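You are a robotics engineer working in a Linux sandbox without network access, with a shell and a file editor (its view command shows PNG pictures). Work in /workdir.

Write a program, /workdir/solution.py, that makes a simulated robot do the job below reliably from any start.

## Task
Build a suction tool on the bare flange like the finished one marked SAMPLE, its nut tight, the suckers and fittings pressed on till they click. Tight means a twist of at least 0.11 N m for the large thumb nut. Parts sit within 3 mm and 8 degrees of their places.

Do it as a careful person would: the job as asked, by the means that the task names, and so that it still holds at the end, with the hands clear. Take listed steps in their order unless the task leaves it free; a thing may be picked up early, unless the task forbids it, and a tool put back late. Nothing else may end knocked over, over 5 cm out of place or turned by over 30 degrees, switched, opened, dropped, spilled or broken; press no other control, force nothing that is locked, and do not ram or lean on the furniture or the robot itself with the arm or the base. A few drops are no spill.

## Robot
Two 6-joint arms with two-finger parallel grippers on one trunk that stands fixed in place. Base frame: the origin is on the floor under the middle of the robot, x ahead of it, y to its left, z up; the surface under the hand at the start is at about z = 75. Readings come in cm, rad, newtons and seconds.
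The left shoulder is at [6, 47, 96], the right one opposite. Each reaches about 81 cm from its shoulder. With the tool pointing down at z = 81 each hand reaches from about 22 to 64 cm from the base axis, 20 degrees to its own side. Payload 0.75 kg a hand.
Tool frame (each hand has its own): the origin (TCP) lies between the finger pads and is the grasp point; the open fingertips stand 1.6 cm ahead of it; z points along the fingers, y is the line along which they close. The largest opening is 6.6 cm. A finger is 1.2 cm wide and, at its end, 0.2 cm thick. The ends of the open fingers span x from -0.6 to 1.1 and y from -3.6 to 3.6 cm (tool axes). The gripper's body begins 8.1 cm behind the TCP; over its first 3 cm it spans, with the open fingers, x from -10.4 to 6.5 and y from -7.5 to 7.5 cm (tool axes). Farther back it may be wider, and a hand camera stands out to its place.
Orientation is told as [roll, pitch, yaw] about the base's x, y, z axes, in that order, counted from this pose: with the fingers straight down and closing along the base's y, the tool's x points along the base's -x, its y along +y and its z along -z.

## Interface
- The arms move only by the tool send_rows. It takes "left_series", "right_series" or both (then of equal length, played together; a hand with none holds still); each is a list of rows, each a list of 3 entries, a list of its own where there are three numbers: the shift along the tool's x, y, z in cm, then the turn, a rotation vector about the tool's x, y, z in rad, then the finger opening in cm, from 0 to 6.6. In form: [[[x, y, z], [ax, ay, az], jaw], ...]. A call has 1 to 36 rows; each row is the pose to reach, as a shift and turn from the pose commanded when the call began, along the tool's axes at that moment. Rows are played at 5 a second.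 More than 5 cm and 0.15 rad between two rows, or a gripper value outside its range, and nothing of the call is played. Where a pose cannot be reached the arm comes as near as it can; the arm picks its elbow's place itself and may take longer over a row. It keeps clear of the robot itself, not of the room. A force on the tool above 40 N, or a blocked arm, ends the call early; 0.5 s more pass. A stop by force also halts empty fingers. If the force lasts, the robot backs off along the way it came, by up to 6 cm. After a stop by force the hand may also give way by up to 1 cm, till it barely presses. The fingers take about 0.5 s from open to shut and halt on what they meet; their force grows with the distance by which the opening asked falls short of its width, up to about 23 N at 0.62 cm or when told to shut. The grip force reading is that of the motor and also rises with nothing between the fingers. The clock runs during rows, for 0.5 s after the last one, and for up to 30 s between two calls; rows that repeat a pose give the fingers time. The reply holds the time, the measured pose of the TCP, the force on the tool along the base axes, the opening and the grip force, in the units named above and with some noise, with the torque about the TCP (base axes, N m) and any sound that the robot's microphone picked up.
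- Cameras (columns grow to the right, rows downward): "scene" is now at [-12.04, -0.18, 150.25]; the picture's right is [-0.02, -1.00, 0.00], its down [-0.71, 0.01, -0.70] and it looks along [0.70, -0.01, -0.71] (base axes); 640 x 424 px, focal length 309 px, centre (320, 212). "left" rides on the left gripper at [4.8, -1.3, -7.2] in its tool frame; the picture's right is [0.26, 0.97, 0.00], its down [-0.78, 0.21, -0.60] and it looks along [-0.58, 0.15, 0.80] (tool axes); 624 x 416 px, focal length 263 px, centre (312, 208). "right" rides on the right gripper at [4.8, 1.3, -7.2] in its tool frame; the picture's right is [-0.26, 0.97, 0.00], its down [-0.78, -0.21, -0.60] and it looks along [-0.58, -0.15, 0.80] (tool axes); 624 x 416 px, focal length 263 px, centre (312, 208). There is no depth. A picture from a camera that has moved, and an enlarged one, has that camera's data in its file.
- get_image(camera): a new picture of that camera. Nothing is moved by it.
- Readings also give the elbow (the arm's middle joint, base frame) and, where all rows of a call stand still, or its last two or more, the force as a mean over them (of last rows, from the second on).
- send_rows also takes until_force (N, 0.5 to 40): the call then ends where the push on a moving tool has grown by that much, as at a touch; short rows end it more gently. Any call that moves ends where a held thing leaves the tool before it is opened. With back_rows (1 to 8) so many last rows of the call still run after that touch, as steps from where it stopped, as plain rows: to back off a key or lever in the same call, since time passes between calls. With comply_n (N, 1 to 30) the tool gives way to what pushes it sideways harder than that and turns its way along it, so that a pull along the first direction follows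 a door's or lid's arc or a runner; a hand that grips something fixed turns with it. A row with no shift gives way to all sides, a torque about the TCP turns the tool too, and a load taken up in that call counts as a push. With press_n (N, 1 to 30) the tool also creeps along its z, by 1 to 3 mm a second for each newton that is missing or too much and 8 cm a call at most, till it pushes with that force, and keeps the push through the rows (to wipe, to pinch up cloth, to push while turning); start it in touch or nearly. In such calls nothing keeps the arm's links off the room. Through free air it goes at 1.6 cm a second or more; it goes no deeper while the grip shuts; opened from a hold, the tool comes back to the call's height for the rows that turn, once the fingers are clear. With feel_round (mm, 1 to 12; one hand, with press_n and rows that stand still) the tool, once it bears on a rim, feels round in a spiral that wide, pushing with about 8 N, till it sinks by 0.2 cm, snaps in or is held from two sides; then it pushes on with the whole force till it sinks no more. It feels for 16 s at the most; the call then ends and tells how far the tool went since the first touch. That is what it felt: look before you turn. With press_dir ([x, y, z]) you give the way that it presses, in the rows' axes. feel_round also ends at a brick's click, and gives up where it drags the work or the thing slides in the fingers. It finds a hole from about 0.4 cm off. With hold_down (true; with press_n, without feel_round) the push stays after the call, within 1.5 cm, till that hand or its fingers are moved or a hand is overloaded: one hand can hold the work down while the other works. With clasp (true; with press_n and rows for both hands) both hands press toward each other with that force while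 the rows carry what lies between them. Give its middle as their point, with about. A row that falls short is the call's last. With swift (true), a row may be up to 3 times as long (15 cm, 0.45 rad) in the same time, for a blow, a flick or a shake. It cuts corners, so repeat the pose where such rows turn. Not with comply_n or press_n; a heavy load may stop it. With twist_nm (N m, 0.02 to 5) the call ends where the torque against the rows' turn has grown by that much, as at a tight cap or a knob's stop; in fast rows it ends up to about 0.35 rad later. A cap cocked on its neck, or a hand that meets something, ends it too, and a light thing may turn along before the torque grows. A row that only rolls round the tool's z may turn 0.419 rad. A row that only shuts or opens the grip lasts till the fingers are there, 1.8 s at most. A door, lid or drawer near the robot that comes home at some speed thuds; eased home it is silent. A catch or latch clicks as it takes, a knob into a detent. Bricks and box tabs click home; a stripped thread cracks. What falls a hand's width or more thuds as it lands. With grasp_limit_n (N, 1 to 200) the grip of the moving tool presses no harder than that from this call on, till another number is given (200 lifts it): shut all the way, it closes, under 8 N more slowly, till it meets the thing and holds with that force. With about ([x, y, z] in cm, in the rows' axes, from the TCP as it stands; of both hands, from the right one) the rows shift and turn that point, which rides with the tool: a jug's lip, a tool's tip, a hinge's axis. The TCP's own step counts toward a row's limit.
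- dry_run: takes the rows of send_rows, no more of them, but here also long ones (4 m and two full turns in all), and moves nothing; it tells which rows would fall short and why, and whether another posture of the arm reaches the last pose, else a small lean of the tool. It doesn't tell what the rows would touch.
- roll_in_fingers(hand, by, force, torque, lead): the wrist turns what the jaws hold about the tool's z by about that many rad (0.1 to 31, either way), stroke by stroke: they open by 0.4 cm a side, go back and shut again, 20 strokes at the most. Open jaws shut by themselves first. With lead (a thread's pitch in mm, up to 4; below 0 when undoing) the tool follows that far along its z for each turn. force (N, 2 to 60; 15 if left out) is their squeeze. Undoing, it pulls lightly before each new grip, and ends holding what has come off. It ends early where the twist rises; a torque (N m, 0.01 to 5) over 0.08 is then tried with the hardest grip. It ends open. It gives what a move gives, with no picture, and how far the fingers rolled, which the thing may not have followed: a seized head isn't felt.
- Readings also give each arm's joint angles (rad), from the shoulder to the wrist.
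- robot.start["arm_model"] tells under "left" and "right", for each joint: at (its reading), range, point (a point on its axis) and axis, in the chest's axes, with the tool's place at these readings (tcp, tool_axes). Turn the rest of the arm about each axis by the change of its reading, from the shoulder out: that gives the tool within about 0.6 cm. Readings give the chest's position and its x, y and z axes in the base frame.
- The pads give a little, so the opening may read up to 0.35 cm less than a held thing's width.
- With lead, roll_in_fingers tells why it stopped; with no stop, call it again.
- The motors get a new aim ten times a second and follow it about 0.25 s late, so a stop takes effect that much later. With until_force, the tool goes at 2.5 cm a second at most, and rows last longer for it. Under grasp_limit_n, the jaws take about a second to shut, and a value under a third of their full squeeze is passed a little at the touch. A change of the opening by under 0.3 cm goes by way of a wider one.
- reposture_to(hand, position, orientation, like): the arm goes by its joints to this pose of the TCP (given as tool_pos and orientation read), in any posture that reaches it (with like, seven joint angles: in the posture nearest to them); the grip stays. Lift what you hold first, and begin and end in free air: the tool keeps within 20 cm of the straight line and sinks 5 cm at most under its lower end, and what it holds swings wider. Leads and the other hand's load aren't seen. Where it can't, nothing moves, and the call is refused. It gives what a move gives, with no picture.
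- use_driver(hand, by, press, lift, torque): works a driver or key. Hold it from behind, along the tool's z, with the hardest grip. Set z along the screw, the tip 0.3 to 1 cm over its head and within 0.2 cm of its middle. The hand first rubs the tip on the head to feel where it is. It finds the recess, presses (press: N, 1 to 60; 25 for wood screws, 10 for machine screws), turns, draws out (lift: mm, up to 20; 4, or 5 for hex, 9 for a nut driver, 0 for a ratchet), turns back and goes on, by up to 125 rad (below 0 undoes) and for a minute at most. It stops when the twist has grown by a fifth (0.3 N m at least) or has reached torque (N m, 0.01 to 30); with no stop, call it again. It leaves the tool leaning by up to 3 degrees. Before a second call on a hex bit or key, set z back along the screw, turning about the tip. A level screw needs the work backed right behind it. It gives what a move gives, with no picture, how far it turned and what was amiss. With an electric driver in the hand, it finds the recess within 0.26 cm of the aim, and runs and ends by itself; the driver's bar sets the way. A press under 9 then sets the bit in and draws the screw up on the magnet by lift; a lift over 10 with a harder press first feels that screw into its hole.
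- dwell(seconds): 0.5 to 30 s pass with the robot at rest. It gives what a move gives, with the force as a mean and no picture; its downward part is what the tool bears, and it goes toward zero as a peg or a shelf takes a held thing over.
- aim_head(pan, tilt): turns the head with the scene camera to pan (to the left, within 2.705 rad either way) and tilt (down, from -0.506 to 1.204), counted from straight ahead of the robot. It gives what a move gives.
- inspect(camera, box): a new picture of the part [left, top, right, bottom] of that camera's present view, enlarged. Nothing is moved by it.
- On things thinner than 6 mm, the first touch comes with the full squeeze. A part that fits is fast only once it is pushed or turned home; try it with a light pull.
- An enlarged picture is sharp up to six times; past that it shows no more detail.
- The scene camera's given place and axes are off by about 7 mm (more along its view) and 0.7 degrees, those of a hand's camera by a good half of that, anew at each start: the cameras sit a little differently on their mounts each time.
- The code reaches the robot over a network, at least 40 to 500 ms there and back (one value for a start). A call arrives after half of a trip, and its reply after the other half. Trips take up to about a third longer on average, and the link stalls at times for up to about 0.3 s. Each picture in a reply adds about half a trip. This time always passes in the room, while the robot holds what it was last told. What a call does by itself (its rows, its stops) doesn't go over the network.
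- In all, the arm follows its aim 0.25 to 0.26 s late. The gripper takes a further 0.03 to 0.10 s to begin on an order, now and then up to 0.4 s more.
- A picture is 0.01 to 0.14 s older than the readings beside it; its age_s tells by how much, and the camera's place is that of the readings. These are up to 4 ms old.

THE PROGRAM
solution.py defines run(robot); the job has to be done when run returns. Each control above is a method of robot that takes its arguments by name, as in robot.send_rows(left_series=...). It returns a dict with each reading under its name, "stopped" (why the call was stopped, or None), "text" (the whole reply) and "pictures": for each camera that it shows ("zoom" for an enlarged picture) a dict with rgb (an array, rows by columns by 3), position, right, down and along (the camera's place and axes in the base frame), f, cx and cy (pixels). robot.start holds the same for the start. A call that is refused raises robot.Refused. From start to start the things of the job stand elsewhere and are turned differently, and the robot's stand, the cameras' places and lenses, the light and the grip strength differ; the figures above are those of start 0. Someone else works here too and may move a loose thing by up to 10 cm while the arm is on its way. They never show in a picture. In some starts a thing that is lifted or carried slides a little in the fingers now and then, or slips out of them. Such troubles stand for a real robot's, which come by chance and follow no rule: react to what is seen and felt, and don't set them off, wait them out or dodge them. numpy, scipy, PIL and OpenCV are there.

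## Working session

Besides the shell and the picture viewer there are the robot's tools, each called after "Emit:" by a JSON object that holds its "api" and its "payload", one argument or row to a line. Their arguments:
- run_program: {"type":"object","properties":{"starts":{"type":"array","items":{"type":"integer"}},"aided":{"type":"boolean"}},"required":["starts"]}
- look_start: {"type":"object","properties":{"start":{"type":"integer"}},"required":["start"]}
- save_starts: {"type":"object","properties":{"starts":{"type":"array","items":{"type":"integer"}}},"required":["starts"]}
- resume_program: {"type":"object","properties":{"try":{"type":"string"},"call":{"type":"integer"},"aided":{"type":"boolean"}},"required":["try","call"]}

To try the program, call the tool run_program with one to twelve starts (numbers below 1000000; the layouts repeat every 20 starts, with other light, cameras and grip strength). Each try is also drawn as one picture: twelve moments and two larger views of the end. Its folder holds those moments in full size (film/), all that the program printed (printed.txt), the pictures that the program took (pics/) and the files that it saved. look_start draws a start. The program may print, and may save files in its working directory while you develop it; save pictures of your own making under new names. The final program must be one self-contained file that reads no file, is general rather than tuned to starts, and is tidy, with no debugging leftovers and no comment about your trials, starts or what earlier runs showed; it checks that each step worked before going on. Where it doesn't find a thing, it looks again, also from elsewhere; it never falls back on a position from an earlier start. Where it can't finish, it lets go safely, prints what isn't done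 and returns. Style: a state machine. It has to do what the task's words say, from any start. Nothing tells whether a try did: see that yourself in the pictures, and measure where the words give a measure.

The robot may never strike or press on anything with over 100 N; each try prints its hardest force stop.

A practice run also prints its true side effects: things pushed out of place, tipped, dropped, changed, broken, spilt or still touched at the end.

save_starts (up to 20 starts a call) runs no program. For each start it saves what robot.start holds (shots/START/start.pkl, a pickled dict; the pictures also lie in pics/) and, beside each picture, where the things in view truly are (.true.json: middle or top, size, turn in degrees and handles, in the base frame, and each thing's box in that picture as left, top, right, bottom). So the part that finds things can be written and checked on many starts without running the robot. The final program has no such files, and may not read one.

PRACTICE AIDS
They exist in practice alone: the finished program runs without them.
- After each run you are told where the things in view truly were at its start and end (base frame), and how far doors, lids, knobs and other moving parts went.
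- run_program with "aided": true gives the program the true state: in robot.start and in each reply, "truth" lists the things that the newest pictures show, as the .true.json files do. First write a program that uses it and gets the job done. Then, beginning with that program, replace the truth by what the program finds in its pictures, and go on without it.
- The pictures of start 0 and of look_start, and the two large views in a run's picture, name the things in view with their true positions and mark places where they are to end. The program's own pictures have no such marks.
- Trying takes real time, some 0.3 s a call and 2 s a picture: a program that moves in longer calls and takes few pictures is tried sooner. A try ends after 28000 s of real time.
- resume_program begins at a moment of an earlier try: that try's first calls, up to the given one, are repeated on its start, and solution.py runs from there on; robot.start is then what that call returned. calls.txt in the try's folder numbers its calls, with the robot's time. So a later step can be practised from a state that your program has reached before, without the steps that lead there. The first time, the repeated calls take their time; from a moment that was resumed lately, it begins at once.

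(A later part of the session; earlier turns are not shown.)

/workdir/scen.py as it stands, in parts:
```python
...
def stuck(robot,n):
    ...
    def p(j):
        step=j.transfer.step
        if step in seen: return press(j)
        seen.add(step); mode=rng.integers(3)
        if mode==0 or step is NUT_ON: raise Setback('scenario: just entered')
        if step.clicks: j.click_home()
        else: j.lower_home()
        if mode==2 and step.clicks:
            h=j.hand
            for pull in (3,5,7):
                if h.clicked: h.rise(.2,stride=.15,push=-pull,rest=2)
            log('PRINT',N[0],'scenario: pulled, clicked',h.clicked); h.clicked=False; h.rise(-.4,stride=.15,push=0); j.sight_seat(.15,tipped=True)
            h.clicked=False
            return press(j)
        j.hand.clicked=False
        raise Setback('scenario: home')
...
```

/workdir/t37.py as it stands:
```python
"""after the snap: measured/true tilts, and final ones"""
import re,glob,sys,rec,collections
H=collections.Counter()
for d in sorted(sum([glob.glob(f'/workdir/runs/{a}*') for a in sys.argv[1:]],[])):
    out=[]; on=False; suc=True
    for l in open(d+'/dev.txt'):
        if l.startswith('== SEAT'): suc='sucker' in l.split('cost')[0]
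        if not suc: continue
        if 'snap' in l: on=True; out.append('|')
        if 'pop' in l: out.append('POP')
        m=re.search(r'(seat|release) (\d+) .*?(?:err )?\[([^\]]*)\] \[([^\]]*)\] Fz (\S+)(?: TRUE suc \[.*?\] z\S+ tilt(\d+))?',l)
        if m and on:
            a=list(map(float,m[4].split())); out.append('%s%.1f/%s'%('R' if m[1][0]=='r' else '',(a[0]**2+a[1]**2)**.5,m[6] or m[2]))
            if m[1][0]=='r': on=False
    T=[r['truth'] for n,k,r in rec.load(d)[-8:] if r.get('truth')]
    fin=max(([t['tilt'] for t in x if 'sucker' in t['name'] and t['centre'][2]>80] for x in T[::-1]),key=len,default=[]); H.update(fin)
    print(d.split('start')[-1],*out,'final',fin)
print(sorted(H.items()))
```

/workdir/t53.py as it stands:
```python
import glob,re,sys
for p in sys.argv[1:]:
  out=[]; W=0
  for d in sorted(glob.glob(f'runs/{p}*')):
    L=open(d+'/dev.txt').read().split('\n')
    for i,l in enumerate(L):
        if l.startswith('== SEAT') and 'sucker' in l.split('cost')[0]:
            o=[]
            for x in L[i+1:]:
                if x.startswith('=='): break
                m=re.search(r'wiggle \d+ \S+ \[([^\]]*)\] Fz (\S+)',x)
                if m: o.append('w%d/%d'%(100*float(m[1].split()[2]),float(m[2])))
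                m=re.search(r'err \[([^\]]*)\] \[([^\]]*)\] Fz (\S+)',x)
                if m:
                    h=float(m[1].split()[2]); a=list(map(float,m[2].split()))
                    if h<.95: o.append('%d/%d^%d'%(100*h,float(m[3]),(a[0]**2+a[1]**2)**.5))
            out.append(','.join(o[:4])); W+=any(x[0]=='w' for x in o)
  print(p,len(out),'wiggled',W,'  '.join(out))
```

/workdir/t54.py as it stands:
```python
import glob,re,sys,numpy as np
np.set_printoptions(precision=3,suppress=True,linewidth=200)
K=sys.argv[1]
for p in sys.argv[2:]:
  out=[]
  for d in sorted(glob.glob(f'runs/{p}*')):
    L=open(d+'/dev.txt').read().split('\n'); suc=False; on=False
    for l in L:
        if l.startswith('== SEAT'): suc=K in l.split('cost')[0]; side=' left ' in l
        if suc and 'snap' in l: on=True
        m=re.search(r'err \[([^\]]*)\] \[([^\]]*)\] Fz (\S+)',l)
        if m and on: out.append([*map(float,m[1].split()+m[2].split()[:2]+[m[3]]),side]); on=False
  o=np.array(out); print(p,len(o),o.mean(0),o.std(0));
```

Emit:
{"api": "run_program", "payload": {
  "starts": [960009,960003,960014,960016],
  "aided": true
}}

```text
start 960009: the program ran to its end; ended at 1280 s after 1012 calls; force stops 0; side effects: none; picture: runs/042_start960009/film.png
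truly, at the start (base frame, cm): bare tool flange middle [35.1, 9.3, 78.9], turned -170.0 degrees; red collar middle [22.9, 6.9, 76.2], turned 55.0 degrees; black cross arm middle [48.8, 4.1, 76.6], turned -96.0 degrees; white cross arm middle [29.3, -14.1, 76.1], turned -63.0 degrees; large thumb nut middle [25.0, 16.0, 75.7], turned 144.0 degrees; black hose fitting middle [22.0, -2.6, 76.2], turned -3.0 degrees; brass silencer middle [26.9, -24.3, 76.3], turned -163.0 degrees; blue sucker middle [30.1, 31.2, 76.1], turned -21.0 degrees; blue sucker middle [39.3, 20.5, 76.1], turned -160.0 degrees; blue sucker middle [35.2, -0.5, 76.1], turned 90.0 degrees; blue sucker middle [33.7, 19.2, 76.1], turned 56.0 degrees; small wooden holder middle [39.5, -12.0, 75.5], turned -90.0 degrees; short test block middle [50.0, -20.0, 78.7], turned -93.0 degrees; middle test block middle [58.0, -18.5, 79.5], turned -88.0 degrees; lid middle [78.0, 32.0, 96.0], turned -90.0 degrees; power switch middle [59.2, -28.2, 79.8], turned to 20.0 degrees (shut 0.0, open 20.0)
truly, at the end (base frame, cm): bare tool flange middle [33.2, -1.7, 78.9], turned 175.0 degrees; red collar middle [33.2, -1.8, 77.8], turned 153.0 degrees; black cross arm middle [33.2, -1.8, 80.6], turned -5.0 degrees; white cross arm middle [33.2, -1.8, 81.1], turned 85.0 degrees; large thumb nut middle [33.2, -1.7, 81.7], turned -87.0 degrees; black hose fitting middle [37.1, 0.9, 77.1], turned 48.0 degrees; brass silencer middle [29.9, 1.6, 77.1], turned 128.0 degrees; blue sucker middle [38.8, -2.3, 82.5], turned 166.0 degrees; blue sucker middle [33.8, 3.8, 82.5], turned 153.0 degrees; blue sucker middle [32.7, -7.3, 82.5], turned 108.0 degrees; blue sucker middle [27.7, -1.3, 82.5], turned 68.0 degrees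; usb stick middle [46.4, -51.7, 75.4], turned -20.0 degrees; speed dial middle [59.2, -40.3, 80.4], turned to 70.0 degrees (shut 0.0, open 70.0); probe button middle [59.1, -36.0, 79.8], slid to -0.0 (shut 0.0, open 0.3); down button middle [58.7, -32.7, 79.8], slid to -0.0 (shut 0.0, open 0.3); short test block middle [50.0, -20.0, 78.7], turned -93.0 degrees
truly, parts that move: power switch turns from 0 (shut) to 20 (open) degrees: 20 at the start, 20 to 20 on the way, 20 at the end; speed dial turns from 0 (shut) to 70 (open) degrees: 70 at the start, 70 to 70 on the way, 70 at the end; probe button slides from 0 (shut) to 3 (open) mm: -0 at the start, -0 to -0 on the way, -0 at the end; down button slides from 0 (shut) to 3 (open) mm: -0 at the start, -0 to -0 on the way, -0 at the end; parts scale tare button slides from 0 (shut) to 2 (open) mm: -0 at the start, -0 to -0 on the way, -0 at the end; emergency stop slides from 0 (shut) to 7 (open) mm: 0 at the start, 0 to 0 on the way, 0 at the end; cycle button slides from 0 (shut) to 3 (open) mm: -0 at the start, -0 to -0 on the way, -0 at the end

start 960003: the program ran to its end; ended at 1357 s after 971 calls; force stops 0; side effects: none; picture: runs/042_start960003/film.png
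truly, at the start (base frame, cm): bare tool flange middle [45.9, -9.7, 78.9], turned 109.0 degrees; red collar middle [27.9, -5.0, 76.2], turned 95.0 degrees; black cross arm middle [43.4, 20.6, 76.6], turned -77.0 degrees; white cross arm middle [29.6, -13.6, 76.1], turned 3.0 degrees; large thumb nut middle [37.2, 1.3, 75.7], turned -102.0 degrees; black hose fitting middle [31.6, -18.3, 76.2], turned 100.0 degrees; brass silencer middle [34.1, -37.3, 76.3], turned -145.0 degrees; blue sucker middle [36.8, 17.7, 76.1], turned 138.0 degrees; blue sucker middle [36.1, 11.6, 76.1], turned -90.0 degrees; blue sucker middle [45.7, 8.0, 76.1], turned 99.0 degrees; blue sucker middle [31.5, -27.6, 76.1], turned -175.0 degrees; small wooden holder middle [44.5, -22.0, 75.5], turned -90.0 degrees; short test block middle [55.0, -30.0, 78.7], turned -93.0 degrees; middle test block middle [63.0, -28.5, 79.5], turned -88.0 degrees; power switch middle [64.2, -38.2, 79.8], turned to 20.0 degrees (shut 0.0, open 20.0); tall test block middle [71.0, -30.0, 80.5], turned -82.0 degrees
truly, at the end (base frame, cm): bare tool flange middle [33.6, 2.8, 78.9], turned 85.0 degrees; black cross arm middle [33.6, 2.8, 80.6], turned -93.0 degrees; white cross arm middle [33.5, 2.8, 81.1], turned -5.0 degrees; large thumb nut middle [33.6, 2.8, 81.7], turned -64.0 degrees; black hose fitting middle [36.2, -1.1, 77.1], turned 129.0 degrees; brass silencer middle [36.9, 6.1, 77.1], turned -163.0 degrees; blue sucker middle [39.1, 2.3, 82.5], turned -8.0 degrees; blue sucker middle [27.9, 3.3, 82.5], turned 2.0 degrees; blue sucker middle [33.9, 8.4, 82.5], turned 124.0 degrees; blue sucker middle [33.2, -2.8, 82.5], turned -131.0 degrees; short test block middle [55.0, -30.0, 78.7], turned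 -93.0 degrees; small wooden holder middle [44.5, -22.0, 75.5], turned -90.0 degrees; usb stick middle [51.4, -61.7, 75.4], turned -20.0 degrees; down button middle [63.7, -42.7, 79.8], slid to -0.0 (shut 0.0, open 0.3); probe button middle [64.1, -46.0, 79.8], slid to -0.0 (shut 0.0, open 0.3); power switch middle [64.2, -38.2, 79.8], turned to 20.0 degrees (shut 0.0, open 20.0)
truly, parts that move: power switch turns from 0 (shut) to 20 (open) degrees: 20 at the start, 20 to 20 on the way, 20 at the end; speed dial turns from 0 (shut) to 70 (open) degrees: 70 at the start, 70 to 70 on the way, 70 at the end; down button slides from 0 (shut) to 3 (open) mm: -0 at the start, -0 to -0 on the way, -0 at the end; probe button slides from 0 (shut) to 3 (open) mm: -0 at the start, -0 to -0 on the way, -0 at the end; parts scale tare button slides from 0 (shut) to 2 (open) mm: -0 at the start, -0 to -0 on the way, -0 at the end; up button slides from 0 (shut) to 3 (open) mm: -0 at the start, -0 to -0 on the way, -0 at the end; cycle button slides from 0 (shut) to 3 (open) mm: -0 at the start, -0 to -0 on the way, -0 at the end

start 960014: the program ran to its end; ended at 1140 s after 856 calls; force stops 0; side effects: none; picture: runs/042_start960014/film.png
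truly, at the start (base frame, cm): bare tool flange middle [34.8, 15.4, 78.9], turned -102.0 degrees; red collar middle [51.3, 22.7, 76.2], turned 164.0 degrees; black cross arm middle [33.7, 33.6, 76.6], turned -102.0 degrees; white cross arm middle [48.9, 2.6, 76.1], turned -172.0 degrees; large thumb nut middle [33.4, -8.1, 75.7], turned -82.0 degrees; black hose fitting middle [43.8, -4.8, 76.2], turned -15.0 degrees; brass silencer middle [45.5, -16.0, 76.3], turned 124.0 degrees; blue sucker middle [50.9, 31.5, 76.1], turned -9.0 degrees; blue sucker middle [45.8, 14.2, 76.1], turned -74.0 degrees; blue sucker middle [44.2, 8.5, 76.1], turned -155.0 degrees; blue sucker middle [35.1, 4.9, 76.1], turned -157.0 degrees; small wooden holder middle [49.5, -7.0, 75.5], turned -90.0 degrees; short test block middle [60.0, -15.0, 78.7], turned -93.0 degrees; middle test block middle [68.0, -13.5, 79.5], turned -88.0 degrees; power switch middle [69.2, -23.2, 79.8], turned to 20.0 degrees (shut 0.0, open 20.0)
truly, at the end (base frame, cm): bare tool flange middle [32.9, 2.6, 78.9], turned -119.0 degrees; red collar middle [32.9, 2.6, 77.8], turned 89.0 degrees; black cross arm middle [32.9, 2.5, 80.6], turned 61.0 degrees; white cross arm middle [32.9, 2.5, 81.1], turned 151.0 degrees; large thumb nut middle [32.9, 2.6, 81.7], turned -145.0 degrees; black hose fitting middle [32.1, 7.2, 77.1], turned -29.0 degrees; brass silencer middle [28.6, 0.9, 77.1], turned 109.0 degrees; blue sucker middle [30.2, -2.3, 82.5], turned 40.0 degrees; blue sucker middle [35.7, 7.4, 82.5], turned -102.0 degrees; blue sucker middle [28.0, 5.3, 82.5], turned -117.0 degrees; blue sucker middle [37.8, -0.2, 82.6], turned -79.0 degrees; usb stick middle [56.4, -46.7, 75.4], turned -20.0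 degrees
truly, parts that move: power switch turns from 0 (shut) to 20 (open) degrees: 20 at the start, 20 to 20 on the way, 20 at the end; speed dial turns from 0 (shut) to 70 (open) degrees: 70 at the start, 70 to 70 on the way, 70 at the end; down button slides from 0 (shut) to 3 (open) mm: -0 at the start, -0 to -0 on the way, -0 at the end; probe button slides from 0 (shut) to 3 (open) mm: -0 at the start, -0 to -0 on the way, -0 at the end

start 960016: the program ran to its end; ended at 1339 s after 955 calls; force stops 0; side effects: none; picture: runs/042_start960016/film.png
truly, at the start (base frame, cm): bare tool flange middle [50.8, 0.7, 78.9], turned 177.0 degrees; red collar middle [46.2, 8.9, 76.2], turned 5.0 degrees; black cross arm middle [37.6, 11.8, 76.6], turned 117.0 degrees; white cross arm middle [39.0, -14.0, 76.1], turned -90.0 degrees; large thumb nut middle [34.2, -8.3, 75.7], turned 47.0 degrees; black hose fitting middle [50.8, -8.9, 76.2], turned 2.0 degrees; brass silencer middle [43.0, -7.7, 76.3], turned 157.0 degrees; blue sucker middle [62.4, -3.0, 76.1], turned 59.0 degrees; blue sucker middle [52.9, 12.4, 76.1], turned 138.0 degrees; blue sucker middle [37.6, -0.5, 76.1], turned -70.0 degrees; blue sucker middle [48.1, -13.9, 76.1], turned -103.0 degrees; small wooden holder middle [54.5, -17.0, 75.5], turned -90.0 degrees; short test block middle [65.0, -25.0, 78.7], turned -93.0 degrees
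truly, at the end (base frame, cm): bare tool flange middle [37.6, 2.8, 78.9], turned 163.0 degrees; red collar middle [37.7, 2.8, 77.8], turned -25.0 degrees; black cross arm middle [37.7, 2.8, 80.6], turned 163.0 degrees; white cross arm middle [37.6, 2.8, 81.1], turned -107.0 degrees; large thumb nut middle [37.6, 2.8, 81.7], turned 47.0 degrees; black hose fitting middle [42.0, 4.6, 77.1], turned -73.0 degrees; brass silencer middle [35.1, 6.7, 77.1], turned 96.0 degrees; blue sucker middle [43.0, 1.2, 82.5], turned 134.0 degrees; blue sucker middle [32.3, 4.5, 82.5], turned 142.0 degrees; blue sucker middle [39.2, 8.2, 82.5], turned -161.0 degrees; blue sucker middle [36.0, -2.5, 82.5], turned -84.0 degrees
truly, parts that move: parts scale tare button slides from 0 (shut) to 2 (open) mm: -0 at the start, -0 to -0 on the way, -0 at the end; probe button slides from 0 (shut) to 3 (open) mm: -0 at the start, -0 to -0 on the way, -0 at the end; speed dial turns from 0 (shut) to 70 (open) degrees: 70 at the start, 70 to 70 on the way, 70 at the end
```

```bash
cd /workdir && for d in runs/042*; do echo $d; grep "PRINT\|pop\|thud\|Traceback" $d/dev.txt | sed 's/PRINT //; s/PRESS: scenario: //; s/scenario: //; s/ [0-9.]*\/[0-9]*//g; s/  */ /g' | cut -c1-60 | tr '\n' ';'; echo; done; python3 t37.py 042; python3 t53.py 042 | tail -3; python3 t54.py sucker 042 | tail -5
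```

```text
runs/042_start960003
96 home ;100 comes off False hose fitting; !! 140 {'heard': 'pop'};143 pull test False;148 MUTED;168 pull test True;194 just entered ;197 comes off True silencer;240 pull test True;262 just entered ;265 comes off True red collar;334 just entered ;340 comes off True black cross arm;410 just entered ;419 comes off True white cross arm;474 just entered ;477 comes off True thumb nut;661 just entered ;664 comes off True sucker;694 MUTED;731 pull test True;767 home ;771 comes off False sucker;818 pull test True;836 examined PLAN [ 31.56 -27.27] t0 [0.84 0.83 0.27] TRUE s;841 examined PLAN [45.83 8.48] t0 [0.77 0.76 0.24] TRUE suc ;845 examined SURVEY [44.55 3.11] t0 [0.1 0.09 0.09] TRUE suc;873 just entered ;876 comes off True sucker;928 just entered ;931 comes off True sucker;971 The suction tool is built.;
runs/042_start960009
91 home ;95 comes off False hose fitting; !! 136 {'heard': 'pop'};138 pull test False;167 pulled, clicked True;192 pull test True;224 home ;239 comes off True red collar;291 just entered ;303 comes off True black cross arm;368 just entered ;380 comes off True white cross arm;440 just entered ;443 comes off True thumb nut;672 just entered ;675 comes off True sucker;710 MUTED;731 pull test True;770 home ;774 comes off False sucker;834 pull test True;845 examined PLAN [38.99 20.75] t0 [0.83 0.81 0.29] TRUE suc;849 examined PLAN [33.41 19.49] t0 [0.83 0.82 0.29] TRUE suc;854 examined SURVEY [37.39 -8.2 ] t0 [0.33 0.27 0.26] TRUE s;886 just entered ;889 comes off True sucker;949 MUTED;972 pull test True;975 pulled, clicked True;1000 pull test True;1012 The suction tool is built.;
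runs/042_start960014
93 just entered ;96 comes off True hose fitting;140 home ;144 comes off False silencer;190 pull test True;216 home ;234 comes off True red collar;291 home ;303 comes off True black cross arm;367 just entered ;376 comes off True white cross arm;437 just entered ;440 comes off True thumb nut;628 pulled, clicked True;657 pull test True;690 pulled, clicked True;715 pull test True;744 just entered ;747 comes off True sucker;810 pulled, clicked True;844 pull test True;856 The suction tool is built.;
runs/042_start960016
55 PICK: the sucker is not where it was seen;69 examined PLAN [41.2 9.59] t0 [0.77 0.75 0.24] TRUE suc [4;131 MUTED;152 pull test True;155 pulled, clicked True;183 pull test True;204 just entered ;207 comes off True silencer;258 just entered ;261 comes off True red collar;318 home ;336 comes off True black cross arm;403 just entered ;412 comes off True white cross arm;471 just entered ;474 comes off True thumb nut;653 examined PLAN [63.67 -2.17] t0 [0.83 0.82 0.29] TRUE suc;657 examined PLAN [ 49.51 -13.31] t0 [0.79 0.78 0.28] TRUE s;662 examined PLAN [54.05 13.05] t0 [0.73 0.66 0.28] TRUE suc;695 pulled, clicked True;731 pull test True;765 MUTED;783 pull test True;786 pulled, clicked True;813 pull test True;840 just entered ;843 comes off True sucker;908 pulled, clicked True;943 pull test True;955 The suction tool is built.;
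960003 | 3.4/2 R4.1/771 | 0.6/1 R0.6/905 | 1.7/0 R1.7/962 final [2, 1, 1, 2]
960009 | 2.2/0 R2.1/774 | 0.8/1 R0.8/922 final [2, 2, 1, 1]
960014 | 4.5/3 3.7/3 2.4/3 1.9/3 1.8/3 1.8/3 4.0/3 2.7/3 2.8/3 R2.8/660 | 0.7/1 1.8/1 2.4/1 2.3/1 1.9/1 1.5/2 1.6/2 1.1/2 1.2/2 R1.2/718 | 2.1/2 R2.1/776 | 6.5/5 4.4/5 3.4/5 2.7/4 1.9/4 1.9/4 4.2/4 2.2/4 2.6/4 R2.6/847 final [2, 2, 3, 2]
960016 | 3.3/1 5.7/6 2.8/1 2.9/1 3.8/2 4.6/3 3.1/3 3.1/3 3.2/3 2.2/1 R2.2/739 | 1.2/1 R1.2/873 | 1.8/1 2.1/1 2.3/2 2.2/1 2.7/1 2.5/1 0.5/1 0.4/1 0.4/1 R0.4/946 final [1, 2, 1, 1]
[(1, 7), (2, 8), (3, 1)]
042 25 wiggled 6 55/4^3  59/4^1,55/4^1  48/3^3,33/7^4  1/0^1  55/5^2  38/5^0  45/4^1  w68/2,44/0^0  61/3^2,55/3^2  w63/2,53/1^4  59/2^0,41/3^0,27/5^2  -3/2^1  w72/3,52/3^3  61/4^1,56/3^1  46/2^0,11/6^1,-18/6^1,-24/10^0  w65/4,w62/4,22/4^1,-3/3^1  44/3^0,28/7^1,16/0^0  w57/4,49/2^0  61/3^1,53/4^1  49/4^1,25/7^2,21/1^6  57/3^2,52/4^2,41/8^3,w41/8  49/5^1,31/8^2,-14/8^0,-17/10^0  56/3^1  56/2^0  43/6^0,16/6^1,9/1^1
042 12 [-0.007  0.018  0.052 -1.158 -0.442 -0.45   0.583] [0.042 0.025 0.142 2.422 1.063 3.192 0.493]
```

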